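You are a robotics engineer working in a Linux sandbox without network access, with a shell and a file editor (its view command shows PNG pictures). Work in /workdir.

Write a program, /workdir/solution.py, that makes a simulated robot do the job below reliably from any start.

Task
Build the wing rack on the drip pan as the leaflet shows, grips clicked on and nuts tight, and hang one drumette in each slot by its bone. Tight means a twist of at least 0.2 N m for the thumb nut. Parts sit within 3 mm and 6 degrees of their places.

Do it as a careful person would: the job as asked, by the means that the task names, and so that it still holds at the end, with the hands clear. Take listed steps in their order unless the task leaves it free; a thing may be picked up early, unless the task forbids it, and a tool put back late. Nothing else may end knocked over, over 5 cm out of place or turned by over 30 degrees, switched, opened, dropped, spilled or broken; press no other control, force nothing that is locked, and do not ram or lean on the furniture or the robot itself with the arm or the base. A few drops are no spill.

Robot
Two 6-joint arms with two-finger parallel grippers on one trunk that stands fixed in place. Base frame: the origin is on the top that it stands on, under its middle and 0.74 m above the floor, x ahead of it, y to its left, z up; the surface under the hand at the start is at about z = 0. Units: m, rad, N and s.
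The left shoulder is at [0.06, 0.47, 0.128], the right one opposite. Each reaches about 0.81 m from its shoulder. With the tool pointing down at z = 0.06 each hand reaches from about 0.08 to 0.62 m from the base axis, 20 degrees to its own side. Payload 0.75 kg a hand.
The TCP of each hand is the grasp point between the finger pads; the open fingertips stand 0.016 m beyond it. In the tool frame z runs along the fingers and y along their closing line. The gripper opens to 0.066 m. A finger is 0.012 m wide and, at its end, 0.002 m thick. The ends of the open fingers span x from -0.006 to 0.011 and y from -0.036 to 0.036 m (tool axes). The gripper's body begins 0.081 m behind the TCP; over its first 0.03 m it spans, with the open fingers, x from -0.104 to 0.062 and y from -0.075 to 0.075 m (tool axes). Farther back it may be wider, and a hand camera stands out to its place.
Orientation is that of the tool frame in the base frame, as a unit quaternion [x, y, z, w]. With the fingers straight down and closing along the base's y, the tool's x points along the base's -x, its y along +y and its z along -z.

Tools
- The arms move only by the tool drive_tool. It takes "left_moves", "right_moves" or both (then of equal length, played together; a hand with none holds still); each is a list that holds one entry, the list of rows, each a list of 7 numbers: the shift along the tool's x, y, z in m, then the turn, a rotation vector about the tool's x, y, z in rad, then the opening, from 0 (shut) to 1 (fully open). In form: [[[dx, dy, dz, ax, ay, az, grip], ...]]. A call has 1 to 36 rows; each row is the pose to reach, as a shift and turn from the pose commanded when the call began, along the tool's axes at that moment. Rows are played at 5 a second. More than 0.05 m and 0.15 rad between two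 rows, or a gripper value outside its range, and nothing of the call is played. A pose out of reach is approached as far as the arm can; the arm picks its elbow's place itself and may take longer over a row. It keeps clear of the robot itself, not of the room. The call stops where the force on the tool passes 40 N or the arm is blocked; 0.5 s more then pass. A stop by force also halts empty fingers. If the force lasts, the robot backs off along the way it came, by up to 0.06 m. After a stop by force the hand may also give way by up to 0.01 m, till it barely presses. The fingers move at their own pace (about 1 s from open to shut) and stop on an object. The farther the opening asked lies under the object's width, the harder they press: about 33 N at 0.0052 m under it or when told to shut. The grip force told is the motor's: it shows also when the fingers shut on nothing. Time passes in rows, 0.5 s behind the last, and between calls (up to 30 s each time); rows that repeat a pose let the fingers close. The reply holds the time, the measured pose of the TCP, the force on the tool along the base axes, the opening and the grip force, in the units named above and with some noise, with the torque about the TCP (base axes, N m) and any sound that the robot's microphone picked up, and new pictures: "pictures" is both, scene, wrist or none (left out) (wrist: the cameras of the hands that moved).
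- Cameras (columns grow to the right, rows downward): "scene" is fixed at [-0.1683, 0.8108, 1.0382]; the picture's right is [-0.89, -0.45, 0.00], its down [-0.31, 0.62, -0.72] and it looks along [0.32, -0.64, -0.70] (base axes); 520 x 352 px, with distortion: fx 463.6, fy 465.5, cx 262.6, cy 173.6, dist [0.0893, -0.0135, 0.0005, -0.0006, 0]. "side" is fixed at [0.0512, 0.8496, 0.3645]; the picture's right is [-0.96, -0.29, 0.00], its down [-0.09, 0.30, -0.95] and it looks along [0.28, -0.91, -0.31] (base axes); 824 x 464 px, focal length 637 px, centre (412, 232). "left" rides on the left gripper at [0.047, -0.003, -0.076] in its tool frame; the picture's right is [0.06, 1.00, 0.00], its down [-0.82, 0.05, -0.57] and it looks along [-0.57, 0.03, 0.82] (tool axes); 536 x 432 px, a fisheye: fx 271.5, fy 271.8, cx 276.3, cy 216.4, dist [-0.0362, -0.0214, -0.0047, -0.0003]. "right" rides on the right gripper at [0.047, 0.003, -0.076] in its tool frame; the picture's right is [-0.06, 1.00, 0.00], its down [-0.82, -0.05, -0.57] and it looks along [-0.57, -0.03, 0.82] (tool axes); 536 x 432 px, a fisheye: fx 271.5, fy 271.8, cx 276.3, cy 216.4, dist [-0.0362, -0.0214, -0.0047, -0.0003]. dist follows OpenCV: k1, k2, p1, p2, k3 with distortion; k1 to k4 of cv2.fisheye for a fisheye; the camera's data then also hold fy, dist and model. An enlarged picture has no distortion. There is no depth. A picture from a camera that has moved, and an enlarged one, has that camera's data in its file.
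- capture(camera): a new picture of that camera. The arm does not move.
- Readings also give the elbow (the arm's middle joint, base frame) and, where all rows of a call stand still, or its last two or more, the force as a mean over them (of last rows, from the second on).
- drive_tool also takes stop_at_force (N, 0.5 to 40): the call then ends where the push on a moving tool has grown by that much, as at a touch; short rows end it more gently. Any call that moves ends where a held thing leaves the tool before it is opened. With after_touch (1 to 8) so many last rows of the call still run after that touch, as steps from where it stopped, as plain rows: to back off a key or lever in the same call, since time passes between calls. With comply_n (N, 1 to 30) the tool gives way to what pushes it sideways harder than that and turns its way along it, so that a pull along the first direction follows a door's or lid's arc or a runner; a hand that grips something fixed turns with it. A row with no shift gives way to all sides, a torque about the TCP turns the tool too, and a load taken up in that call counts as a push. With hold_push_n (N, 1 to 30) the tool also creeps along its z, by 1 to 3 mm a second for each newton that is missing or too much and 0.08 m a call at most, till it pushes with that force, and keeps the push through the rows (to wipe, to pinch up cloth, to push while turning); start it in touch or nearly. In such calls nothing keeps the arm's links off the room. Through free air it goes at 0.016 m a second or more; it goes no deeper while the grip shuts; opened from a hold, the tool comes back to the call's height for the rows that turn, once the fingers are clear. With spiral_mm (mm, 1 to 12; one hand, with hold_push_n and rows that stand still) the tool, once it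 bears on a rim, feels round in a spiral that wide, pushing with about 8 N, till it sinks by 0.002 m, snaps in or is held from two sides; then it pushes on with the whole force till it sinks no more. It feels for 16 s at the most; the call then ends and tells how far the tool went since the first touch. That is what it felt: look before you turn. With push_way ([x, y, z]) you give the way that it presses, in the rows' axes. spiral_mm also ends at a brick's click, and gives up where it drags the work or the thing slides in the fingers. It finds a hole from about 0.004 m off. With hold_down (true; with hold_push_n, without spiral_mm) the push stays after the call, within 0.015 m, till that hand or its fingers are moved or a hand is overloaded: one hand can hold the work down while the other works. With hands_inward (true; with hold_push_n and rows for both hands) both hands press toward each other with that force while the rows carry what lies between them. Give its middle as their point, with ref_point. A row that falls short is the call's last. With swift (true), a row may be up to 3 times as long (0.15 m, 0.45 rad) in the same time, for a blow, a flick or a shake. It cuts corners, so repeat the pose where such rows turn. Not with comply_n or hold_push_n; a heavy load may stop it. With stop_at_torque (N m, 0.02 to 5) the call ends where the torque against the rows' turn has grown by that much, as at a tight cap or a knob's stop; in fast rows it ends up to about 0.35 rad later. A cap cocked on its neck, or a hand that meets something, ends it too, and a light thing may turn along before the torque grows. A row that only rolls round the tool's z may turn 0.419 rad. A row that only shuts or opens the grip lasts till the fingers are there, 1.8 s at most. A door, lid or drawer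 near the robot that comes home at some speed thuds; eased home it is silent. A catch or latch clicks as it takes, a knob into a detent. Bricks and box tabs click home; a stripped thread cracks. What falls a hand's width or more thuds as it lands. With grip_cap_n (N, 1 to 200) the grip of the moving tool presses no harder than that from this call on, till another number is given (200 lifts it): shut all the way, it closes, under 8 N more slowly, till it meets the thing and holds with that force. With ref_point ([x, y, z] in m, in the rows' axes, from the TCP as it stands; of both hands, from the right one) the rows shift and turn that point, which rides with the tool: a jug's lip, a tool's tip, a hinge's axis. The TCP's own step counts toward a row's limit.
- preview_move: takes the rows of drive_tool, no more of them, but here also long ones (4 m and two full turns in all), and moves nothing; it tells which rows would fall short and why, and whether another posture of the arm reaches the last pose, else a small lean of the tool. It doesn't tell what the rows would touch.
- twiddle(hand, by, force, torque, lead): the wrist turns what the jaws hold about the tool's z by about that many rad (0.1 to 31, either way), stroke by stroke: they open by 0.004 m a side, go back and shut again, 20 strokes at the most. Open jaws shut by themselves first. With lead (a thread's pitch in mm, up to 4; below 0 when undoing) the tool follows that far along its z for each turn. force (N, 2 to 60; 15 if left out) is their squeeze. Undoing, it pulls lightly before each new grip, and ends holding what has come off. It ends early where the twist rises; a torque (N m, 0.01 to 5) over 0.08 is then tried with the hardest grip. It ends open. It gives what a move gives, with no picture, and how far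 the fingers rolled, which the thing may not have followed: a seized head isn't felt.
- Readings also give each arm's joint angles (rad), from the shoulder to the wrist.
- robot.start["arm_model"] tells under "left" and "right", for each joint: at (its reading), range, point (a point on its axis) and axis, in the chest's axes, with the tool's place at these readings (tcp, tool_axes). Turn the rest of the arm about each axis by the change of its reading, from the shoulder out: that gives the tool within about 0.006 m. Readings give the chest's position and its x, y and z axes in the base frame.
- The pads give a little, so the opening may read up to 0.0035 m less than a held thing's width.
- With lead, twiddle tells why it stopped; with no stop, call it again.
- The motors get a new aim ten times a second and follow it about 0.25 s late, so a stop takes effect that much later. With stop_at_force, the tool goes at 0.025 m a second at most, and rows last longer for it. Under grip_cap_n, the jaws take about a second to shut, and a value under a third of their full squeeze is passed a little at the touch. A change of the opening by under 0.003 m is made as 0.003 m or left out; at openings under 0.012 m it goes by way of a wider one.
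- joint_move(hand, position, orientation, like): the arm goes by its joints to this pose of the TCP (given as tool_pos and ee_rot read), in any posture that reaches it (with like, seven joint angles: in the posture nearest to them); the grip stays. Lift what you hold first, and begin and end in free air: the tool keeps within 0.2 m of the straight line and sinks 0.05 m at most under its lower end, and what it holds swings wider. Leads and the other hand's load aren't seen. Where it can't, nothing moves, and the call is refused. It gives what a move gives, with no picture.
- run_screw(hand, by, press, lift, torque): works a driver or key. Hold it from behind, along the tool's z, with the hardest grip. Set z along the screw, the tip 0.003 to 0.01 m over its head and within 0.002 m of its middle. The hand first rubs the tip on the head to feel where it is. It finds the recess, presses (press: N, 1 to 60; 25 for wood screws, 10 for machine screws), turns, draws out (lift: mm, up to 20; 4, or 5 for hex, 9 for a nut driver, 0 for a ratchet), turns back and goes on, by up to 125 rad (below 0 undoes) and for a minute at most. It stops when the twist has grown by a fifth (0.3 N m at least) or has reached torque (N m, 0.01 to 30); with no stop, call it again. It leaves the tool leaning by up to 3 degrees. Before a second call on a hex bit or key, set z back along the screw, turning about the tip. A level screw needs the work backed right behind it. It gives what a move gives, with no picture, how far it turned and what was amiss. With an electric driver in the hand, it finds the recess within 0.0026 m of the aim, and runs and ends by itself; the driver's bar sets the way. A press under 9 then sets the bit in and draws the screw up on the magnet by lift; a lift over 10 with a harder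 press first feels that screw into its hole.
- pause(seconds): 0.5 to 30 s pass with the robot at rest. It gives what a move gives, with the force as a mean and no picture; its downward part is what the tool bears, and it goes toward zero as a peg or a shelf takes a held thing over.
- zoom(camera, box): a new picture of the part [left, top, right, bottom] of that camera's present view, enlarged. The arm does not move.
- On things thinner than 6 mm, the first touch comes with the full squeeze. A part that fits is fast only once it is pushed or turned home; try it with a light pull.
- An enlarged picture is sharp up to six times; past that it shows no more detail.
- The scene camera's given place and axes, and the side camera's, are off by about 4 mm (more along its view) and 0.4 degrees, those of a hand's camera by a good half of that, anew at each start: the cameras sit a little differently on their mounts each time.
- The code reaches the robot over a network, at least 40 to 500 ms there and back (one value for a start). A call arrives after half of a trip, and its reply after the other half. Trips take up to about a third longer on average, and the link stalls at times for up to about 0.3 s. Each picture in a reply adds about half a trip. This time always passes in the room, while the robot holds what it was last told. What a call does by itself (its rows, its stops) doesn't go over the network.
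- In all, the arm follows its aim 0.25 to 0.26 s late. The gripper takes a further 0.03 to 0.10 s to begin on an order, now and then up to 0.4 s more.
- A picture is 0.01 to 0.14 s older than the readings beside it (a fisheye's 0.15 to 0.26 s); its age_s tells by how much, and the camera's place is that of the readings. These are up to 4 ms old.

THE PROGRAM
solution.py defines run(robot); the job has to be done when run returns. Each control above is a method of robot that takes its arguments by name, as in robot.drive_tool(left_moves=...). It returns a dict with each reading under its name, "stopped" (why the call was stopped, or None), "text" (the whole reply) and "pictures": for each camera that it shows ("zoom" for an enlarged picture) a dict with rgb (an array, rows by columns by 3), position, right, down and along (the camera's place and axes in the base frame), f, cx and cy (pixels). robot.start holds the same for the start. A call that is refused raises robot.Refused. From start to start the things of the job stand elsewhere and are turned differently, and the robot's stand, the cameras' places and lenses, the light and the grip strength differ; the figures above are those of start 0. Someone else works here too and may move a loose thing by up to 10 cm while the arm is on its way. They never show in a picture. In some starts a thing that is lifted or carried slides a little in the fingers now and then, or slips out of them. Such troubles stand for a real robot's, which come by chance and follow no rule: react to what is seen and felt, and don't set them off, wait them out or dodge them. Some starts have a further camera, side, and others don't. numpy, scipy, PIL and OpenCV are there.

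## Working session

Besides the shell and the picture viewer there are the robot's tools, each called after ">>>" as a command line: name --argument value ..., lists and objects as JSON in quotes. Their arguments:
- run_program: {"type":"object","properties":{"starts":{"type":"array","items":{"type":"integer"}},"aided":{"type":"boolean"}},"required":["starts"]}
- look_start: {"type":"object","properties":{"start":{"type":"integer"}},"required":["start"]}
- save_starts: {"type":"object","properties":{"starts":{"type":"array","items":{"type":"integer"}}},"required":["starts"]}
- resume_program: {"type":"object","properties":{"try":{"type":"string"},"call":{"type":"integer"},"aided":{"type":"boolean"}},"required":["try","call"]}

Start 0 reads:
time: 0.0
left_tool_pos: [0.3458, 0.0641, 0.2066]
left_ee_rot: [0.004, 1.0, 0.009, -0.007]
left_ft_force: [-0.2, 0.0, 0.4]
left_wrist_torque: [-0.01, -0.06, 0.03]
left_grip_width: 0.0659
left_gripper_force: 0.0
left_joint angles: [0.956, 0.543, 0.0, 0.853, 0.002, 1.77, 0.948]
left_elbow: [0.179, 0.302, 0.3541]
right_tool_pos: [0.2902, -0.3018, 0.3395]
right_ee_rot: [-0.002, 1.0, -0.006, -0.007]
right_ft_force: [0.6, 0.7, -0.1]
right_wrist_torque: [-0.01, 0.01, -0.03]
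right_grip_width: 0.0659
right_gripper_force: 0.0
right_joint angles: [0.632, -0.169, 0.0, 1.382, 0.0, 1.95, 0.627]
right_elbow: [0.066, -0.4652, 0.434]
chest position: [0.0002, -0.0, 0.1279]
chest axes: [[1.0, 0.0, 0.0], [0.0, 1.0, 0.0], [0.0, 0.0, 1.0]]
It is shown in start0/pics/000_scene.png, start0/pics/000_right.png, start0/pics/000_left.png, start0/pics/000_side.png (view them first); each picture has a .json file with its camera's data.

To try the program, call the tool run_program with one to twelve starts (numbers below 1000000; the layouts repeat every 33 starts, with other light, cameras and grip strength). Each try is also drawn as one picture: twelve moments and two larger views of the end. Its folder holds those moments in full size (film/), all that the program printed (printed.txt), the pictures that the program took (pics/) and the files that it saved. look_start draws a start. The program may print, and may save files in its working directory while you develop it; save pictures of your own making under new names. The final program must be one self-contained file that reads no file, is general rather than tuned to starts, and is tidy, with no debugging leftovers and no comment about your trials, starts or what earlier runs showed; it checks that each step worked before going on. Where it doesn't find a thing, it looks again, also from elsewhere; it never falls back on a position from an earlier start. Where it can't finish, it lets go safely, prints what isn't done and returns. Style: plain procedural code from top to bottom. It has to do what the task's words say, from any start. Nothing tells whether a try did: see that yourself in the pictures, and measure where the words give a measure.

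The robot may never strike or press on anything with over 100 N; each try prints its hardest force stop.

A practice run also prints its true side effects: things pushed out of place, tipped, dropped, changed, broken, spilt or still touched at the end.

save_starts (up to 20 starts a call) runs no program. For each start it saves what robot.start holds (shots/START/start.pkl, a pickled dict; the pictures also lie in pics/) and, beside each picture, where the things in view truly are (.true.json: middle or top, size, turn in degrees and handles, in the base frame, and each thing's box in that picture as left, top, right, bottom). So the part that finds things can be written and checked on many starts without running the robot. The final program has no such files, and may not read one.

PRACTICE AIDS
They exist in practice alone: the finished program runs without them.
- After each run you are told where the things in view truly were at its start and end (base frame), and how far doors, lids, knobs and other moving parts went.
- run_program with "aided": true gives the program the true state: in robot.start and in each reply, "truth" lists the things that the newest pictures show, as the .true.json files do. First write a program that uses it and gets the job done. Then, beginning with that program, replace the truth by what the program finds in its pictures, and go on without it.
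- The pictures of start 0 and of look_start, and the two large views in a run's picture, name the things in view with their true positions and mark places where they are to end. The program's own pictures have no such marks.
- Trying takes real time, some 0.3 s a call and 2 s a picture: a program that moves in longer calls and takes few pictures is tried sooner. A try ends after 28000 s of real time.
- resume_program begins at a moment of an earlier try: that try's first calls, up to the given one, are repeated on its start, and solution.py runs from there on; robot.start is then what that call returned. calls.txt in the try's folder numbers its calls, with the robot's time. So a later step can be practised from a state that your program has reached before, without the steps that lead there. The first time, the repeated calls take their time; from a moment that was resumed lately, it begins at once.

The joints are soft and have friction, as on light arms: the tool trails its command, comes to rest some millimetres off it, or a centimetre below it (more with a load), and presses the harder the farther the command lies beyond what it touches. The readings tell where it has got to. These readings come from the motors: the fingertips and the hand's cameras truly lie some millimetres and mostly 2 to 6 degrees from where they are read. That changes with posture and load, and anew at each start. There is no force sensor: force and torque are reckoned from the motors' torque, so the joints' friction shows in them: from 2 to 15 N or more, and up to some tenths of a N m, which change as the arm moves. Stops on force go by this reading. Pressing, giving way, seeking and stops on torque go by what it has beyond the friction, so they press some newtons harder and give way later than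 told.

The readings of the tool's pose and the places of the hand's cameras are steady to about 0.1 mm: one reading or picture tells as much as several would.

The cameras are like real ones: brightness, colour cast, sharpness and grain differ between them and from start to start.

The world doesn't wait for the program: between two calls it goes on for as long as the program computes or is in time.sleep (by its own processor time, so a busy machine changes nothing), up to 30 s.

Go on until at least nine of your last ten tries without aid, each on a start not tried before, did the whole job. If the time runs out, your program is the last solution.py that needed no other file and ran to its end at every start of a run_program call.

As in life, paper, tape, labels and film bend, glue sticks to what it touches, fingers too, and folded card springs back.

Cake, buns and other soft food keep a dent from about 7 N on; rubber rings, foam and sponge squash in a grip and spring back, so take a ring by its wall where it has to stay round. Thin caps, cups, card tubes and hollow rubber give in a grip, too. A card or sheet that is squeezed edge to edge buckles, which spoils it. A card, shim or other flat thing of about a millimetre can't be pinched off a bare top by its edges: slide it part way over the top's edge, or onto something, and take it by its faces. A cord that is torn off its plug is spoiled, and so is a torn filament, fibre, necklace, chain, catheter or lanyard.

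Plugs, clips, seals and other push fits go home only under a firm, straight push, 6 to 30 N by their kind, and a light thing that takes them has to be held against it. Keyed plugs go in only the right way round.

```bash
cd /workdir; ls -laR . | head -60; cat start0/pics/*.json; nproc; free -g; python3 -c "import cv2, scipy, numpy; print(cv2.__version__, scipy.__version__, numpy.__version__)"
```

```text
.:
total 16
drwxr-xr-x  4 agent agent 4096 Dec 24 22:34 .
drwxr-xr-x 22 root  root  4096 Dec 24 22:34 ..
drwxr-xr-x  2 agent agent 4096 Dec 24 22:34 pics
drwxr-xr-x  3 agent agent 4096 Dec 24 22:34 start0

./pics:
total 8
drwxr-xr-x 2 agent agent 4096 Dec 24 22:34 .
drwxr-xr-x 4 agent agent 4096 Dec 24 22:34 ..

./start0:
total 12
drwxr-xr-x 3 agent agent 4096 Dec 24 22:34 .
drwxr-xr-x 4 agent agent 4096 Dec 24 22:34 ..
drwxr-xr-x 2 agent agent 4096 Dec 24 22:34 pics

./start0/pics:
total 1540
drwxr-xr-x 2 agent agent   4096 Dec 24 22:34 .
drwxr-xr-x 3 agent agent   4096 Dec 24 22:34 ..
-rw-r--r-- 1 agent agent    277 Jan  1  1970 000_left.json
-rw-r--r-- 1 agent agent 298412 Jan  1  1970 000_left.png
-rw-r--r-- 1 agent agent    277 Jan  1  1970 000_right.json
-rw-r--r-- 1 agent agent 327028 Jan  1  1970 000_right.png
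-rw-r--r-- 1 agent agent    279 Jan  1  1970 000_scene.json
-rw-r--r-- 1 agent agent 307785 Jan  1  1970 000_scene.png
-rw-r--r-- 1 agent agent    197 Jan  1  1970 000_side.json
-rw-r--r-- 1 agent agent 610991 Jan  1  1970 000_side.png
{"position": [0.2995, 0.0603, 0.2823], "right": [-0.0504, 0.9985, 0.0209], "down": [0.8252, 0.0298, 0.5641], "along": [0.5626, 0.0457, -0.8254], "f": 271.5, "cx": 276.3, "cy": 216.4, "fy": 271.8, "dist": [-0.0362, -0.0214, -0.0047, -0.0003], "model": "fisheye", "age_s": 0.163}{"position": [0.2446, -0.2974, 0.4161], "right": [0.0577, 0.9983, -0.0117], "down": [0.8252, -0.0411, 0.5635], "along": [0.562, -0.0421, -0.826], "f": 271.5, "cx": 276.3, "cy": 216.4, "fy": 271.8, "dist": [-0.0362, -0.0214, -0.0047, -0.0003], "model": "fisheye", "age_s": 0.19}{"position": [-0.1683, 0.8108, 1.0382], "right": [-0.8929, -0.4502, 0.0], "down": [-0.3136, 0.6219, -0.7176], "along": [0.3231, -0.6407, -0.6965], "f": 463.6, "cx": 262.6, "cy": 173.6, "fy": 465.5, "dist": [0.0893, -0.0135, 0.0005, -0.0006, 0], "model": "radial", "age_s": 0.125}{"position": [0.0512, 0.8496, 0.3645], "right": [-0.9563, -0.2923, 0.0], "down": [-0.0904, 0.2957, -0.951], "along": [0.278, -0.9095, -0.3092], "f": 637.4, "cx": 412.0, "cy": 232.0, "age_s": 0.122}2
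               total        used        free      shared  buff/cache   available
Mem:               3           0           3           0           0           3
Swap:              0           0           0
4.12.0 1.16.1 2.3.5
```

View /workdir/start0/pics/000_scene.png

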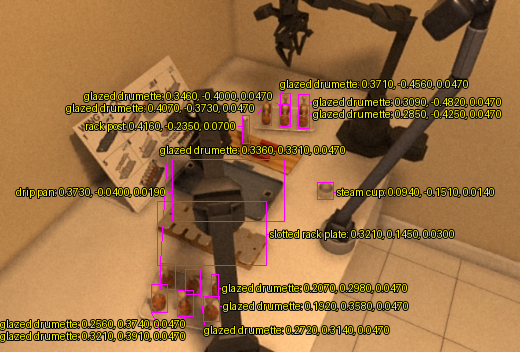

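View /workdir/start0/pics/000_right.png

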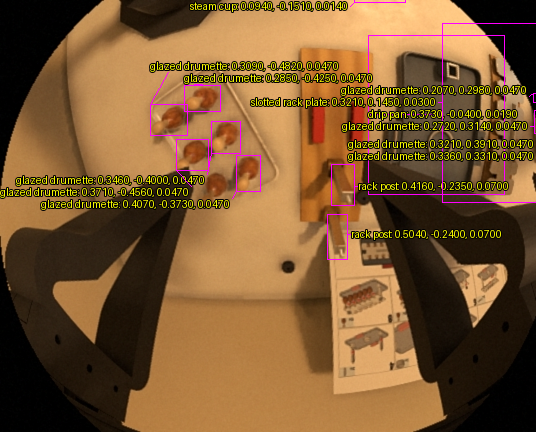

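View /workdir/start0/pics/000_left.png

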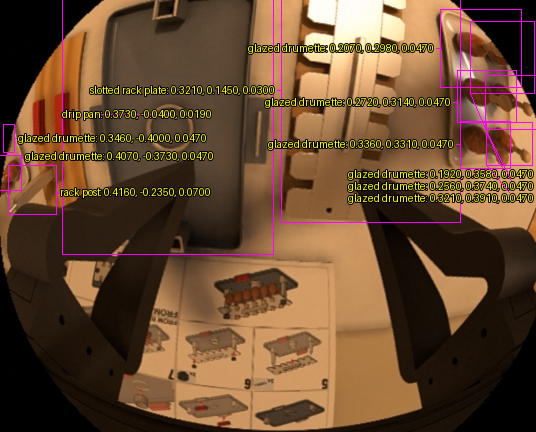

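View /workdir/start0/pics/000_side.png

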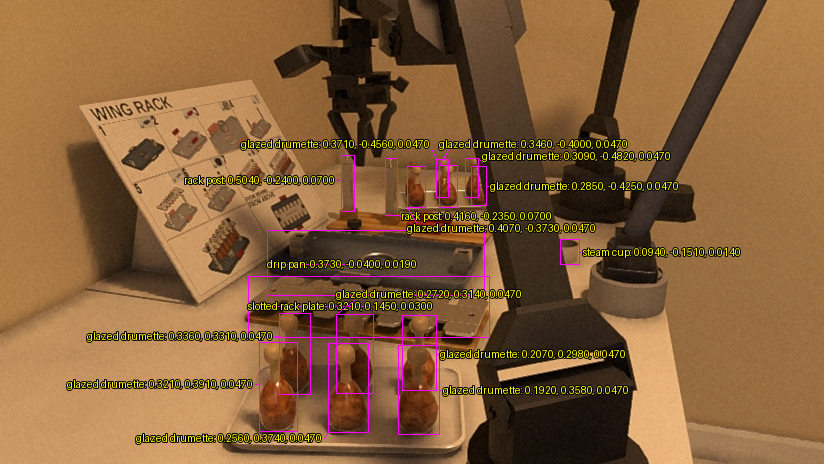

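>>> save_starts --starts '[0,1,2,3,4,5,6,7,8,9,10,11,12,13,14,15,16,17,18,19]'

```text
shots/0: start.pkl, pics/000_scene.true.json, pics/000_right.true.json, pics/000_left.true.json, pics/000_side.true.json
shots/1: start.pkl, pics/000_scene.true.json, pics/000_right.true.json, pics/000_left.true.json, pics/000_side.true.json
shots/2: start.pkl, pics/000_scene.true.json, pics/000_right.true.json, pics/000_left.true.json, pics/000_side.true.json
shots/3: start.pkl, pics/000_scene.true.json, pics/000_right.true.json, pics/000_left.true.json, pics/000_side.true.json
shots/4: start.pkl, pics/000_scene.true.json, pics/000_right.true.json, pics/000_left.true.json, pics/000_side.true.json
shots/5: start.pkl, pics/000_scene.true.json, pics/000_right.true.json, pics/000_left.true.json, pics/000_side.true.json
shots/6: start.pkl, pics/000_scene.true.json, pics/000_right.true.json, pics/000_left.true.json, pics/000_side.true.json
shots/7: start.pkl, pics/000_scene.true.json, pics/000_right.true.json, pics/000_left.true.json, pics/000_side.true.json
shots/8: start.pkl, pics/000_scene.true.json, pics/000_right.true.json, pics/000_left.true.json, pics/000_side.true.json
shots/9: start.pkl, pics/000_scene.true.json, pics/000_right.true.json, pics/000_left.true.json, pics/000_side.true.json
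shots/10: start.pkl, pics/000_scene.true.json, pics/000_right.true.json, pics/000_left.true.json, pics/000_side.true.json
shots/11: start.pkl, pics/000_scene.true.json, pics/000_right.true.json, pics/000_left.true.json, pics/000_side.true.json
shots/12: start.pkl, pics/000_scene.true.json, pics/000_right.true.json, pics/000_left.true.json, pics/000_side.true.json
shots/13: start.pkl, pics/000_scene.true.json, pics/000_right.true.json, pics/000_left.true.json, pics/000_side.true.json
shots/14: start.pkl, pics/000_scene.true.json, pics/000_right.true.json, pics/000_left.true.json, pics/000_side.true.json
shots/15: start.pkl, pics/000_scene.true.json, pics/000_right.true.json, pics/000_left.true.json, pics/000_side.true.json
shots/16: start.pkl, pics/000_scene.true.json, pics/000_right.true.json, pics/000_left.true.json, pics/000_side.true.json
shots/17: start.pkl, pics/000_scene.true.json, pics/000_right.true.json, pics/000_left.true.json, pics/000_side.true.json
shots/18: start.pkl, pics/000_scene.true.json, pics/000_right.true.json, pics/000_left.true.json, pics/000_side.true.json
shots/19: start.pkl, pics/000_scene.true.json, pics/000_right.true.json, pics/000_left.true.json, pics/000_side.true.json
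```

>>> save_starts --starts '[20,21,22,23,24,25,26,27,28,29,30,31,32]'

```text
shots/20: start.pkl, pics/000_scene.true.json, pics/000_right.true.json, pics/000_left.true.json, pics/000_side.true.json
shots/21: start.pkl, pics/000_scene.true.json, pics/000_right.true.json, pics/000_left.true.json, pics/000_side.true.json
shots/22: start.pkl, pics/000_scene.true.json, pics/000_right.true.json, pics/000_left.true.json, pics/000_side.true.json
shots/23: start.pkl, pics/000_scene.true.json, pics/000_right.true.json, pics/000_left.true.json, pics/000_side.true.json
shots/24: start.pkl, pics/000_scene.true.json, pics/000_right.true.json, pics/000_left.true.json, pics/000_side.true.json
shots/25: start.pkl, pics/000_scene.true.json, pics/000_right.true.json, pics/000_left.true.json, pics/000_side.true.json
shots/26: start.pkl, pics/000_scene.true.json, pics/000_right.true.json, pics/000_left.true.json, pics/000_side.true.json
shots/27: start.pkl, pics/000_scene.true.json, pics/000_right.true.json, pics/000_left.true.json, pics/000_side.true.json
shots/28: start.pkl, pics/000_scene.true.json, pics/000_right.true.json, pics/000_left.true.json, pics/000_side.true.json
shots/29: start.pkl, pics/000_scene.true.json, pics/000_right.true.json, pics/000_left.true.json, pics/000_side.true.json
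shots/30: start.pkl, pics/000_scene.true.json, pics/000_right.true.json, pics/000_left.true.json, pics/000_side.true.json
shots/31: start.pkl, pics/000_scene.true.json, pics/000_right.true.json, pics/000_left.true.json, pics/000_side.true.json
shots/32: start.pkl, pics/000_scene.true.json, pics/000_right.true.json, pics/000_left.true.json, pics/000_side.true.json
```

```bash
cd /workdir; ls -R shots/0; cat shots/0/pics/000_scene.true.json; echo; python3 -c "
import pickle
s=pickle.load(open('shots/0/start.pkl','rb'))
for k,v in s.items():
    if k=='pictures':
        for c,p in v.items(): print(c,{a:(b.shape if a=='rgb' else b) for a,b in p.items()})
    else: print(k,v)
"
```

```text
shots/0:
pics
start.pkl

shots/0/pics:
000_left.json
000_left.png
000_left.true.json
000_right.json
000_right.png
000_right.true.json
000_scene.json
000_scene.png
000_scene.true.json
000_side.json
000_side.png
000_side.true.json
{"time_s": 0.0, "things": [{"name": "drip pan", "centre": [0.373, -0.04, 0.019], "size": [0.216, 0.31, 0.038], "yaw": -90.0, "tilt": 0, "foot_top_z": [0.0, 0.038], "box": [172, 159, 284, 221]}, {"name": "steam cup", "centre": [0.094, -0.151, 0.014], "size": [0.045, 0.045, 0.028], "yaw": -116.0, "tilt": 0, "foot_top_z": [0.0, 0.028], "box": [317, 182, 333, 199]}, {"name": "rack post", "centre": [0.416, -0.235, 0.07], "size": [0.016, 0.016, 0.124], "yaw": -93.0, "tilt": 0, "foot_top_z": [0.008, 0.132], "box": [242, 115, 249, 143]}, {"name": "rack post", "centre": [0.504, -0.24, 0.07], "size": [0.016, 0.016, 0.124], "yaw": -93.0, "tilt": 0, "foot_top_z": [0.008, 0.132]}, {"name": "slotted rack plate", "centre": [0.321, 0.145, 0.03], "size": [0.102, 0.298, 0.02], "yaw": -90.0, "tilt": 0, "foot_top_z": [0.02, 0.04], "box": [157, 201, 266, 265]}, {"name": "glazed drumette",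 "centre": [0.192, 0.358, 0.047], "size": [0.036, 0.036, 0.084], "yaw": 104.0, "tilt": 0, "foot_top_z": [0.005, 0.089], "box": [203, 296, 219, 321]}, {"name": "glazed drumette", "centre": [0.207, 0.298, 0.047], "size": [0.036, 0.036, 0.084], "yaw": 171.0, "tilt": 0, "foot_top_z": [0.005, 0.089], "box": [211, 274, 218, 299]}, {"name": "glazed drumette", "centre": [0.256, 0.374, 0.047], "size": [0.036, 0.036, 0.084], "yaw": -122.0, "tilt": 0, "foot_top_z": [0.005, 0.089], "box": [177, 290, 193, 316]}, {"name": "glazed drumette", "centre": [0.272, 0.314, 0.047], "size": [0.036, 0.036, 0.084], "yaw": -55.0, "tilt": 0, "foot_top_z": [0.005, 0.089], "box": [185, 269, 200, 294]}, {"name": "glazed drumette", "centre": [0.321, 0.391, 0.047], "size": [0.036, 0.036, 0.084], "yaw": 12.0, "tilt": 0, "foot_top_z": [0.005, 0.089], "box": [151, 284, 167, 312]}, {"name": "glazed drumette", "centre": [0.336, 0.331, 0.047], "size": [0.036, 0.036, 0.084], "yaw": 79.0, "tilt": 0, "foot_top_z": [0.005, 0.089], "box": [160, 263, 175, 289]}, {"name": "glazed drumette", "centre": [0.285, -0.425, 0.047], "size": [0.036, 0.036, 0.084], "yaw": 144.0, "tilt": 0, "foot_top_z": [0.005, 0.089], "box": [298, 105, 309, 128]}, {"name": "glazed drumette", "centre": [0.309, -0.482, 0.047], "size": [0.036, 0.036, 0.084], "yaw": -149.0, "tilt": 0, "foot_top_z": [0.005, 0.089], "box": [298, 94, 309, 115]}, {"name": "glazed drumette", "centre": [0.346, -0.4, 0.047], "size": [0.036, 0.036, 0.084], "yaw": -82.0, "tilt": 0, "foot_top_z": [0.005, 0.089], "box": [279, 104, 290, 126]}, {"name": "glazed drumette", "centre": [0.371, -0.456, 0.047], "size": [0.036, 0.036, 0.084], "yaw": -15.0, "tilt": 0, "foot_top_z": [0.005, 0.089], "box": [280, 93, 290, 115]}, {"name": "glazed drumette", "centre": [0.407, -0.373, 0.047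], "size": [0.036, 0.036, 0.084], "yaw": 52.0, "tilt": 0, "foot_top_z": [0.005, 0.089], "box": [261, 103, 271, 125]}]}
stopped None
text time: 0.0
left_tool_pos: [0.3458, 0.0641, 0.2066]
left_ee_rot: [0.004, 1.0, 0.009, -0.007]
left_ft_force: [-0.2, 0.0, 0.4]
left_wrist_torque: [-0.01, -0.06, 0.03]
left_grip_width: 0.0659
left_gripper_force: 0.0
left_joint angles: [0.956, 0.543, 0.0, 0.853, 0.002, 1.77, 0.948]
left_elbow: [0.179, 0.302, 0.3541]
right_tool_pos: [0.2902, -0.3018, 0.3395]
right_ee_rot: [-0.002, 1.0, -0.006, -0.007]
right_ft_force: [0.6, 0.7, -0.1]
right_wrist_torque: [-0.01, 0.01, -0.03]
right_grip_width: 0.0659
right_gripper_force: 0.0
right_joint angles: [0.632, -0.169, 0.0, 1.382, 0.0, 1.95, 0.627]
right_elbow: [0.066, -0.4652, 0.434]
chest position: [0.0002, -0.0, 0.1279]
chest axes: [[1.0, 0.0, 0.0], [0.0, 1.0, 0.0], [0.0, 0.0, 1.0]]
time 0.0
left_tool_pos [0.3458, 0.0641, 0.2066]
left_ee_rot [0.004, 1.0, 0.009, -0.007]
left_ft_force [-0.2, 0.0, 0.4]
left_wrist_torque [-0.01, -0.06, 0.03]
left_grip_width 0.0659
left_gripper_force 0.0
left_joint angles [0.956, 0.543, 0.0, 0.853, 0.002, 1.77, 0.948]
left_elbow [0.179, 0.302, 0.3541]
right_tool_pos [0.2902, -0.3018, 0.3395]
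right_ee_rot [-0.002, 1.0, -0.006, -0.007]
right_ft_force [0.6, 0.7, -0.1]
right_wrist_torque [-0.01, 0.01, -0.03]
right_grip_width 0.0659
right_gripper_force 0.0
right_joint angles [0.632, -0.169, 0.0, 1.382, 0.0, 1.95, 0.627]
right_elbow [0.066, -0.4652, 0.434]
chest position [0.0002, -0.0, 0.1279]
chest axes [[1.0, 0.0, 0.0], [0.0, 1.0, 0.0], [0.0, 0.0, 1.0]]
scene {'position': array([-0.1683,  0.8108,  1.0382]), 'right': array([-0.8929, -0.4502,  0.    ]), 'down': array([-0.3136,  0.6219, -0.7176]), 'along': array([ 0.3231, -0.6407, -0.6965]), 'f': 463.6, 'cx': 262.6, 'cy': 173.6, 'fy': 465.5, 'dist': array([ 0.0893, -0.0135,  0.0005, -0.0006,  0.    ]), 'model': 'radial', 'age_s': 0.125, 'rgb': (352, 520, 3)}
right {'position': array([ 0.2446, -0.2974,  0.4161]), 'right': array([ 0.0577,  0.9983, -0.0117]), 'down': array([ 0.8252, -0.0411,  0.5635]), 'along': array([ 0.562 , -0.0421, -0.826 ]), 'f': 271.5, 'cx': 276.3, 'cy': 216.4, 'fy': 271.8, 'dist': array([-0.0362, -0.0214, -0.0047, -0.0003]), 'model': 'fisheye', 'age_s': 0.19, 'rgb': (432, 536, 3)}
left {'position': array([0.2995, 0.0603, 0.2823]), 'right': array([-0.0504,  0.9985,  0.0209]), 'down': array([0.8252, 0.0298, 0.5641]), 'along': array([ 0.5626,  0.0457, -0.8254]), 'f': 271.5, 'cx': 276.3, 'cy': 216.4, 'fy': 271.8, 'dist': array([-0.0362, -0.0214, -0.0047, -0.0003]), 'model': 'fisheye', 'age_s': 0.163, 'rgb': (432, 536, 3)}
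side {'position': array([0.0512, 0.8496, 0.3645]), 'right': array([-0.9563, -0.2923,  0.    ]), 'down': array([-0.0904,  0.2957, -0.951 ]), 'along': array([ 0.278 , -0.9095, -0.3092]), 'f': 637.4, 'cx': 412.0, 'cy': 232.0, 'age_s': 0.122, 'rgb': (464, 824, 3)}
arm_model {'left': {'at': [0.95679, 0.54227, 0.0, 0.85416, 0.0014, 1.76959, 0.94806], 'range': [[-3.05433, 3.05433], [-1.81514, 1.22173], [0.0, 0.0], [0.03491, 3.10669], [-3.05433, 3.05433], [-1.8326, 2.19911], [-3.05433, 3.05433]], 'point': [[0.06, 0.47, -0.048], [0.06, 0.47, 0.0], [0.06, 0.47, 0.0], [0.1786, 0.3018, 0.2263], [0.2921, 0.1408, 0.261], [0.3488, 0.0603, 0.2783], [0.3472, 0.0623, 0.1736]], 'axis': [[0.0, 0.0, -1.0], [0.8173, 0.5761, 0.0], [0.0, 0.0, 0.0], [0.8173, 0.5761, 0.0], [-0.5674, 0.805, -0.1734], [0.8175, 0.5759, -0.0014], [0.0152, -0.0192, 0.9997]], 'slides': [False, False, False, False, False, False, False], 'tcp': [0.3458, 0.0641, 0.0786], 'tool_axes': [[-0.9999, 0.008, 0.0146], [0.0083, 0.9998, 0.0191], [-0.0144, 0.0192, -0.9997]]}, 'right': {'at': [0.63129, -0.17, 0.0, 1.3823, -0.00052, 1.94901, 0.62727], 'range': [[-3.05433, 3.05433], [-1.81514, 1.22173], [0.0, 0.0], [0.03491, 3.10669], [-3.05433, 3.05433], [-1.8326, 2.19911], [-3.05433, 3.05433]], 'point': [[0.06, -0.47, -0.048], [0.06, -0.47, 0.0], [0.06, -0.47, 0.0], [0.0664, -0.4653, 0.3058], [0.2176, -0.3548, 0.376], [0.2932, -0.2995, 0.4111], [0.2915, -0.3008, 0.3064]], 'axis': [[0.0, 0.0, 1.0], [-0.5902, 0.8073, 0.0], [0.0, 0.0, 0.0], [-0.5902, 0.8073, 0.0], [0.7559, 0.5526, 0.351], [-0.59, 0.8074, -0.0005], [-0.0155, -0.012, -0.9998]], 'slides': [False, False, False, False, False, False, False], 'tcp': [0.2901, -0.3019, 0.2114], 'tool_axes': [[-0.9999, -0.0028, 0.0147], [-0.003, 0.9999, -0.0119], [-0.0147, -0.012, -0.9998]]}}
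```

```bash
cd /workdir; mkdir -p v; cat > mont.py <<'E'
import sys,cv2,numpy as np
def mont(imgs,cols,out,scale=1.0):
    h=max(i.shape[0] for i in imgs); w=max(i.shape[1] for i in imgs)
    rows=(len(imgs)+cols-1)//cols
    M=np.zeros((rows*h,cols*w,3),np.uint8)
    for k,i in enumerate(imgs):
        M[k//cols*h:k//cols*h+i.shape[0],k%cols*w:k%cols*w+i.shape[1]]=i
    if scale!=1: M=cv2.resize(M,None,fx=scale,fy=scale,interpolation=cv2.INTER_CUBIC if scale>1 else cv2.INTER_AREA)
    cv2.imwrite(out,M)
if __name__=='__main__':
    out=sys.argv[1]; cols=int(sys.argv[2]); sc=float(sys.argv[3])
    imgs=[]
    for f in sys.argv[4:]:
        i=cv2.imread(f); cv2.putText(i,f[-28:],(3,14),0,0.45,(0,255,0),1); imgs.append(i)
    mont(imgs,cols,out,sc)
E
python3 mont.py v/a.png 3 1 shots/{0,1,2,3,4,5,6,7,8}/pics/000_scene.png; python3 mont.py v/b.png 1 2 shots/0/pics/000_side.png; cat shots/0/pics/000_right.true.json | head -c 600; python3 - <<'E'
import json,glob
names=set()
for f in glob.glob('/workdir/shots/*/pics/*.true.json'):
    for t in json.load(open(f))['things']: names.add((t['name'],tuple(t.get('size',[])),tuple(t.keys())))
for n in sorted(names): print(n)
E
```

```text
{"time_s": 0.0, "things": [{"name": "drip pan", "centre": [0.373, -0.04, 0.019], "size": [0.216, 0.31, 0.038], "yaw": -90.0, "tilt": 0, "foot_top_z": [0.0, 0.038], "box": [368, 35, 504, 194]}, {"name": "steam cup", "centre": [0.094, -0.151, 0.014], "size": [0.045, 0.045, 0.028], "yaw": -116.0, "tilt": 0, "foot_top_z": [0.0, 0.028], "box": [354, -36, 405, 2]}, {"name": "rack post", "centre": [0.416, -0.235, 0.07], "size": [0.016, 0.016, 0.124], "yaw": -93.0, "tilt": 0, "foot_top_z": [0.008, 0.132], "box": [331, 164, 354, 205]}, {"name": "rack post", "centre": [0.504, -0.24, 0.07], "size": [0.01('drip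 pan', (0.216, 0.31, 0.038), ('name', 'centre', 'size', 'yaw', 'tilt', 'foot_top_z', 'box'))
('glazed drumette', (0.036, 0.036, 0.084), ('name', 'centre', 'size', 'yaw', 'tilt', 'foot_top_z'))
('glazed drumette', (0.036, 0.036, 0.084), ('name', 'centre', 'size', 'yaw', 'tilt', 'foot_top_z', 'box'))
('rack post', (0.016, 0.016, 0.124), ('name', 'centre', 'size', 'yaw', 'tilt', 'foot_top_z'))
('rack post', (0.016, 0.016, 0.124), ('name', 'centre', 'size', 'yaw', 'tilt', 'foot_top_z', 'box'))
('slotted rack plate', (0.102, 0.298, 0.02), ('name', 'centre', 'size', 'yaw', 'tilt', 'foot_top_z', 'box'))
('steam cup', (0.045, 0.045, 0.028), ('name', 'centre', 'size', 'yaw', 'tilt', 'foot_top_z'))
('steam cup', (0.045, 0.045, 0.028), ('name', 'centre', 'size', 'yaw', 'tilt', 'foot_top_z', 'box'))
```

View /workdir/v/a.png

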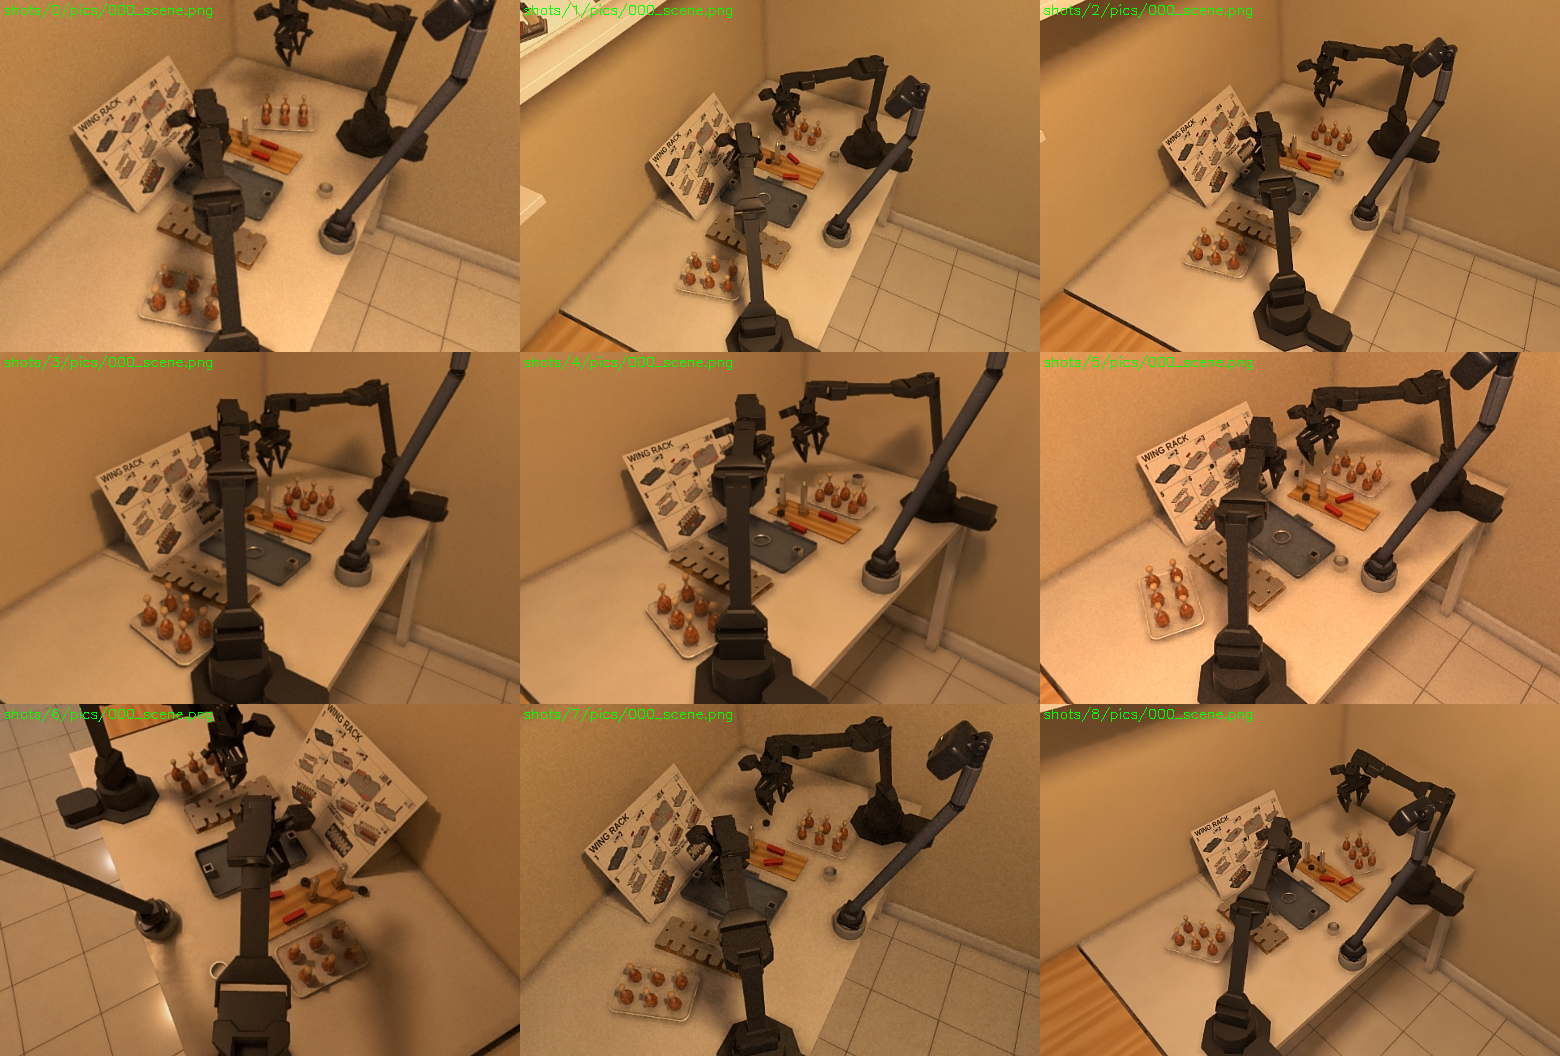

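View /workdir/v/b.png

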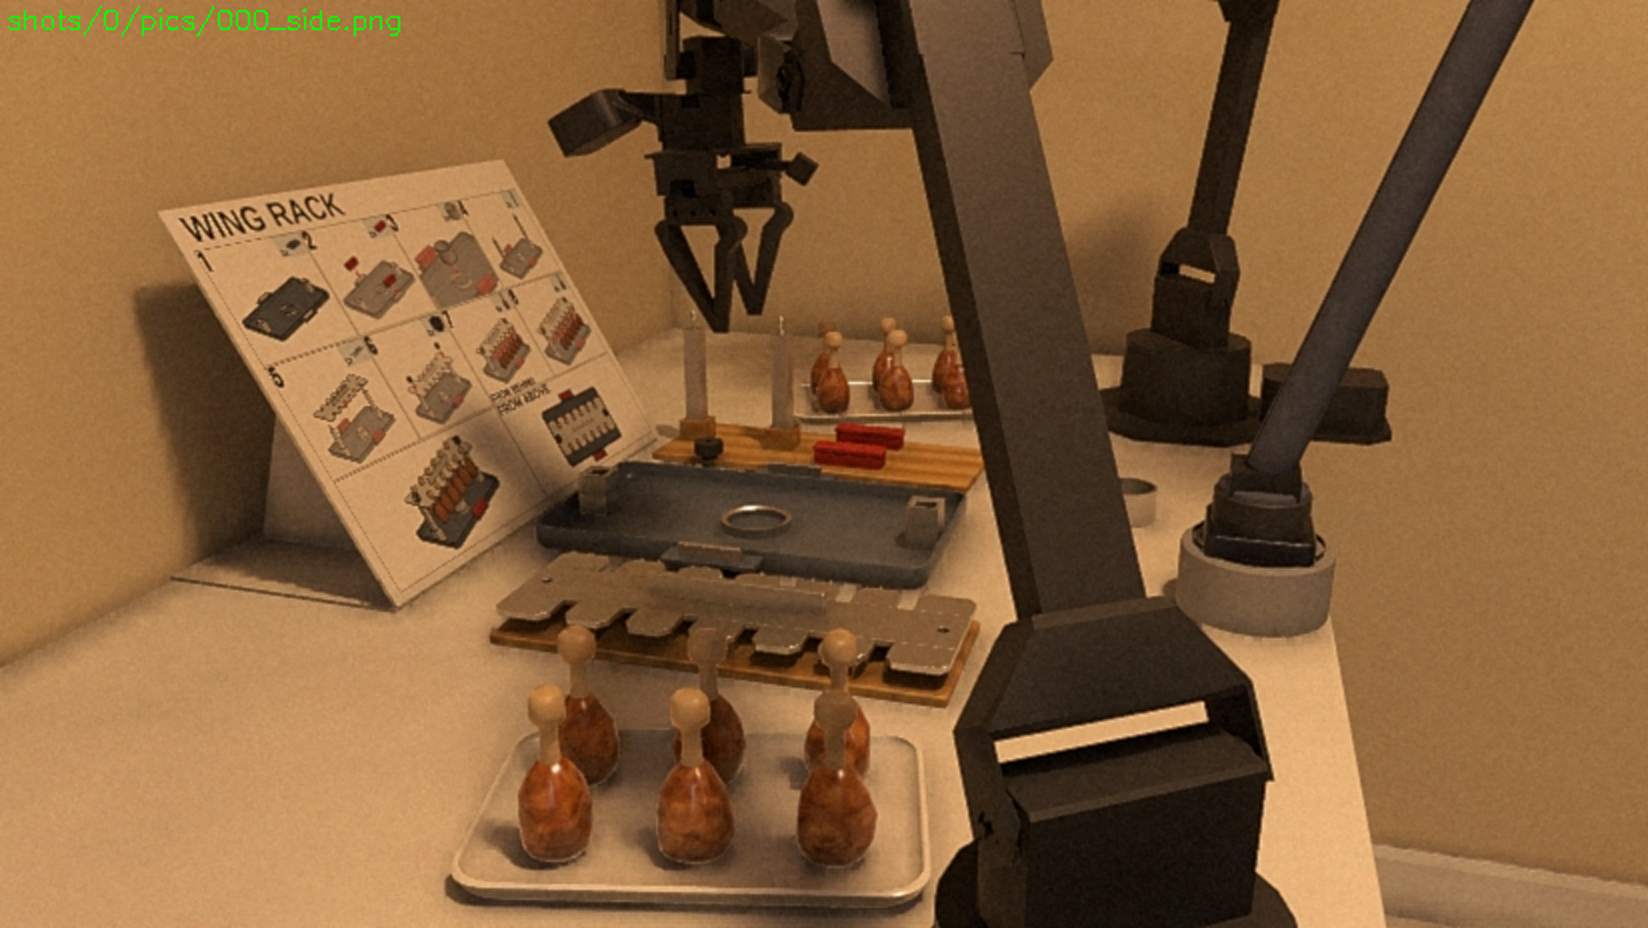

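```bash
cd /workdir; python3 - <<'E'
import json,glob,pickle
for s in range(33):
    th={}
    for f in glob.glob(f'/workdir/shots/{s}/pics/*.true.json'):
        for t in json.load(open(f))['things']: th[(t['name'],tuple(t['centre']))]=t
    st=pickle.load(open(f'shots/{s}/start.pkl','rb'))
    o=f'{s:2d} '
    for n in ['drip pan','slotted rack plate','steam cup','rack post']:
        for k,t in sorted(th.items()):
            if k[0]==n: o+=f"{n.split()[-1]} {t['centre'][0]:.3f} {t['centre'][1]:.3f} {t['yaw']:.0f}| "
    d=[t['centre'] for k,t in th.items() if k[0].startswith('glazed')]
    import numpy as np
    d=np.array(d)
    o+=f" n={len(d)} L{d[d[:,1]>0,:2].mean(0).round(2)} R{d[d[:,1]<0,:2].mean(0).round(2)} sh{st['arm_model']['left']['point'][1][:2]} z{st['chest position'][2]:.3f} {'side' in st['pictures']}"
    print(o)
E
cat > solution.py <<'E'
import numpy as np, cv2
def run(robot):
    boxes={'leaf':[70,70,340,310],'l1':[80,90,200,180],'l2':[160,85,280,175],'l3':[120,150,240,240],'l4':[190,130,310,220],'l5':[170,200,290,300],'l6':[230,170,340,250],
      'board':[320,140,500,250],'pan':[260,220,490,300],'plate':[240,265,500,360],'dr':[220,300,470,460]}
    for k,b in boxes.items():
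        r=robot.zoom(camera='side',box=b)
        p=r['pictures']['zoom']
        print(k,p['rgb'].shape,{a:v for a,v in p.items() if a!='rgb'})
        cv2.imwrite(f'z_{k}.png',p['rgb'][...,::-1])
    print(r['text'])
    print([m for m in dir(robot) if not m.startswith('_')])
E
```

```text
 0 pan 0.373 -0.040 -90| plate 0.321 0.145 -90| cup 0.094 -0.151 -116| post 0.416 -0.235 -93| post 0.504 -0.240 -93|  n=11 L[0.26 0.34] R[ 0.34 -0.43] sh[0.06, 0.47] z0.128 True
 1 pan 0.324 -0.033 -90| plate 0.281 0.165 -91| cup 0.161 -0.364 -89| post 0.361 -0.226 -92| post 0.449 -0.229 -92|  n=11 L[0.31 0.35] R[ 0.34 -0.43] sh[0.06, 0.47] z0.128 True
 2 pan 0.373 0.010 -90| plate 0.327 0.213 -90| cup 0.182 -0.161 -53| post 0.394 -0.184 -86| post 0.482 -0.177 -86|  n=11 L[0.38 0.38] R[ 0.29 -0.36] sh[0.06, 0.47] z0.128 True
 3 pan 0.292 0.058 -95| plate 0.323 0.255 -90| cup 0.001 -0.153 80| post 0.363 -0.135 -90| post 0.451 -0.135 -90|  n=11 L[0.28 0.42] R[ 0.27 -0.28] sh[0.06, 0.47] z0.128 True
 4 pan 0.373 0.060 -90| plate 0.362 0.247 -90| cup 0.355 -0.467 -63| post 0.364 -0.141 -90| post 0.452 -0.141 -90|  n=11 L[0.28 0.42] R[ 0.3  -0.28] sh[0.06, 0.47] z0.128 True
 5 pan 0.316 0.069 -92| plate 0.323 0.255 -90| cup 0.108 0.036 60| post 0.340 -0.160 -83| post 0.427 -0.150 -83|  n=11 L[0.38 0.44] R[ 0.31 -0.32] sh[0.06, 0.47] z0.128 True
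 6 pan 0.324 0.069 -92| plate 0.361 0.279 -90| cup 0.094 -0.205 147| post 0.413 -0.135 -90| post 0.501 -0.135 -90|  n=11 L[0.31 0.44] R[ 0.33 -0.28] sh[0.06, 0.47] z0.128 True
 7 pan 0.373 0.060 -90| plate 0.344 0.263 -86| cup 0.130 -0.154 -155| post 0.413 -0.135 -90| post 0.501 -0.135 -90|  n=11 L[0.4  0.44] R[ 0.21 -0.3 ] sh[0.06, 0.47] z0.128 True
 8 pan 0.373 -0.040 -90| plate 0.375 0.152 -90| cup 0.136 -0.046 -18| post 0.390 -0.246 -89| post 0.478 -0.245 -89|  n=11 L[0.44 0.34] R[ 0.34 -0.43] sh[0.06, 0.47] z0.128 True
 9 pan 0.264 0.070 -89| plate 0.271 0.281 -89| cup 0.042 -0.122 37| post 0.313 -0.135 -90| post 0.401 -0.135 -90|  n=11 L[0.29 0.45] R[ 0.2  -0.29] sh[0.06, 0.47] z0.128 True
10 pan 0.373 0.060 -90| plate 0.347 0.257 -88| cup 0.132 0.086 -167| post 0.342 -0.131 -91| post 0.430 -0.133 -91|  n=11 L[0.29 0.42] R[ 0.33 -0.3 ] sh[0.06, 0.47] z0.128 True
11 pan 0.353 -0.039 -89| plate 0.358 0.156 -90| cup 0.206 -0.237 -29| post 0.407 -0.231 -92| post 0.495 -0.234 -92|  n=11 L[0.29 0.31] R[ 0.31 -0.42] sh[0.06, 0.47] z0.128 True
12 pan 0.367 0.066 -88| plate 0.290 0.253 -89| cup 0.158 -0.021 -77| post 0.413 -0.135 -90| post 0.501 -0.135 -90|  n=11 L[0.3  0.45] R[ 0.31 -0.32] sh[0.06, 0.47] z0.128 True
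13 pan 0.371 0.063 -91| plate 0.379 0.261 -90| cup 0.116 0.025 -157| post 0.407 -0.122 -88| post 0.495 -0.119 -88|  n=11 L[0.37 0.44] R[ 0.28 -0.31] sh[0.06, 0.47] z0.128 True
14 pan 0.352 0.051 -90| plate 0.373 0.256 -88| cup 0.126 0.081 89| post 0.395 -0.130 -90| post 0.483 -0.130 -90|  n=11 L[0.42 0.42] R[ 0.34 -0.32] sh[0.06, 0.47] z0.128 True
15 pan 0.328 0.068 -89| plate 0.339 0.264 -90| cup 0.401 -0.442 23| post 0.419 -0.132 -89| post 0.507 -0.131 -89|  n=11 L[0.32 0.45] R[ 0.32 -0.28] sh[0.06, 0.47] z0.128 True
16 pan 0.369 0.064 -90| plate 0.325 0.260 -91| cup 0.146 -0.338 -163| post 0.413 -0.135 -90| post 0.501 -0.135 -90|  n=11 L[0.34 0.44] R[ 0.33 -0.28] sh[0.06, 0.47] z0.128 True
17 pan 0.373 -0.040 -90| plate 0.336 0.170 -89| cup 0.276 -0.536 -142| post 0.413 -0.235 -90| post 0.501 -0.235 -90|  n=11 L[0.35 0.33] R[ 0.33 -0.38] sh[0.06, 0.47] z0.128 True
18 pan 0.373 -0.040 -90| plate 0.345 0.164 -98| cup 0.555 -0.347 -25| post 0.413 -0.235 -90| post 0.501 -0.235 -90|  n=11 L[0.42 0.33] R[ 0.28 -0.42] sh[0.06, 0.47] z0.128 True
19 pan 0.323 0.010 -90| plate 0.288 0.219 -90| cup 0.106 0.020 139| post 0.352 -0.178 -85| post 0.440 -0.171 -85|  n=11 L[0.4  0.39] R[ 0.34 -0.38] sh[0.06, 0.47] z0.128 True
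20 pan 0.374 0.023 -92| plate 0.373 0.205 -90| cup 0.499 -0.380 43| post 0.305 -0.171 -93| post 0.393 -0.176 -93|  n=11 L[0.35 0.38] R[ 0.33 -0.33] sh[0.06, 0.47] z0.128 True
21 pan 0.359 0.068 -90| plate 0.297 0.261 -93| cup 0.336 -0.435 117| post 0.345 -0.125 -90| post 0.433 -0.125 -90|  n=11 L[0.31 0.44] R[ 0.32 -0.28] sh[0.06, 0.47] z0.128 True
22 pan 0.275 0.048 -90| plate 0.271 0.253 -84| cup 0.209 -0.450 69| post 0.363 -0.135 -90| post 0.451 -0.135 -90|  n=11 L[0.4  0.42] R[ 0.27 -0.29] sh[0.06, 0.47] z0.128 True
23 pan 0.350 -0.074 -90| plate 0.372 0.124 -91| cup 0.177 -0.571 148| post 0.388 -0.272 -87| post 0.475 -0.267 -87|  n=11 L[0.41 0.28] R[ 0.34 -0.42] sh[0.06, 0.47] z0.128 True
24 pan 0.359 0.061 -86| plate 0.380 0.264 -91| cup 0.590 -0.366 -108| post 0.370 -0.129 -90| post 0.458 -0.128 -90|  n=11 L[0.42 0.42] R[ 0.28 -0.31] sh[0.06, 0.47] z0.128 True
25 pan 0.370 -0.032 -90| plate 0.356 0.150 -91| cup 0.159 -0.185 -128| post 0.417 -0.231 -89| post 0.505 -0.229 -89|  n=11 L[0.24 0.32] R[ 0.33 -0.43] sh[0.06, 0.47] z0.128 True
26 pan 0.345 0.074 -89| plate 0.373 0.255 -90| cup 0.128 -0.006 -38| post 0.413 -0.135 -90| post 0.501 -0.135 -90|  n=11 L[0.28 0.43] R[ 0.31 -0.3 ] sh[0.06, 0.47] z0.128 True
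27 pan 0.375 0.008 -91| plate 0.359 0.194 -89| cup 0.396 -0.470 149| post 0.413 -0.185 -90| post 0.501 -0.185 -90|  n=11 L[0.4  0.38] R[ 0.33 -0.32] sh[0.06, 0.47] z0.128 True
28 pan 0.373 0.060 -90| plate 0.342 0.263 -92| cup 0.160 0.109 -6| post 0.413 -0.135 -90| post 0.501 -0.135 -90|  n=11 L[0.32 0.43] R[ 0.28 -0.32] sh[0.06, 0.47] z0.128 True
29 pan 0.273 0.060 -90| plate 0.244 0.268 -87| cup -0.018 -0.248 -164| post 0.298 -0.130 -85| post 0.386 -0.123 -85|  n=11 L[0.29 0.43] R[ 0.27 -0.32] sh[0.06, 0.47] z0.128 True
30 pan 0.365 -0.028 -89| plate 0.371 0.182 -90| cup 0.470 -0.518 -148| post 0.417 -0.220 -88| post 0.505 -0.216 -88|  n=11 L[0.32 0.35] R[ 0.32 -0.38] sh[0.06, 0.47] z0.128 True
31 pan 0.343 0.059 -89| plate 0.300 0.268 -90| cup 0.492 -0.327 34| post 0.413 -0.135 -90| post 0.501 -0.135 -90|  n=11 L[0.44 0.43] R[ 0.28 -0.31] sh[0.06, 0.47] z0.128 True
32 pan 0.357 -0.031 -90| plate 0.360 0.163 -95| cup 0.065 -0.158 -7| post 0.408 -0.230 -88| post 0.496 -0.227 -88|  n=11 L[0.3  0.35] R[ 0.28 -0.41] sh[0.06, 0.47] z0.128 True
```

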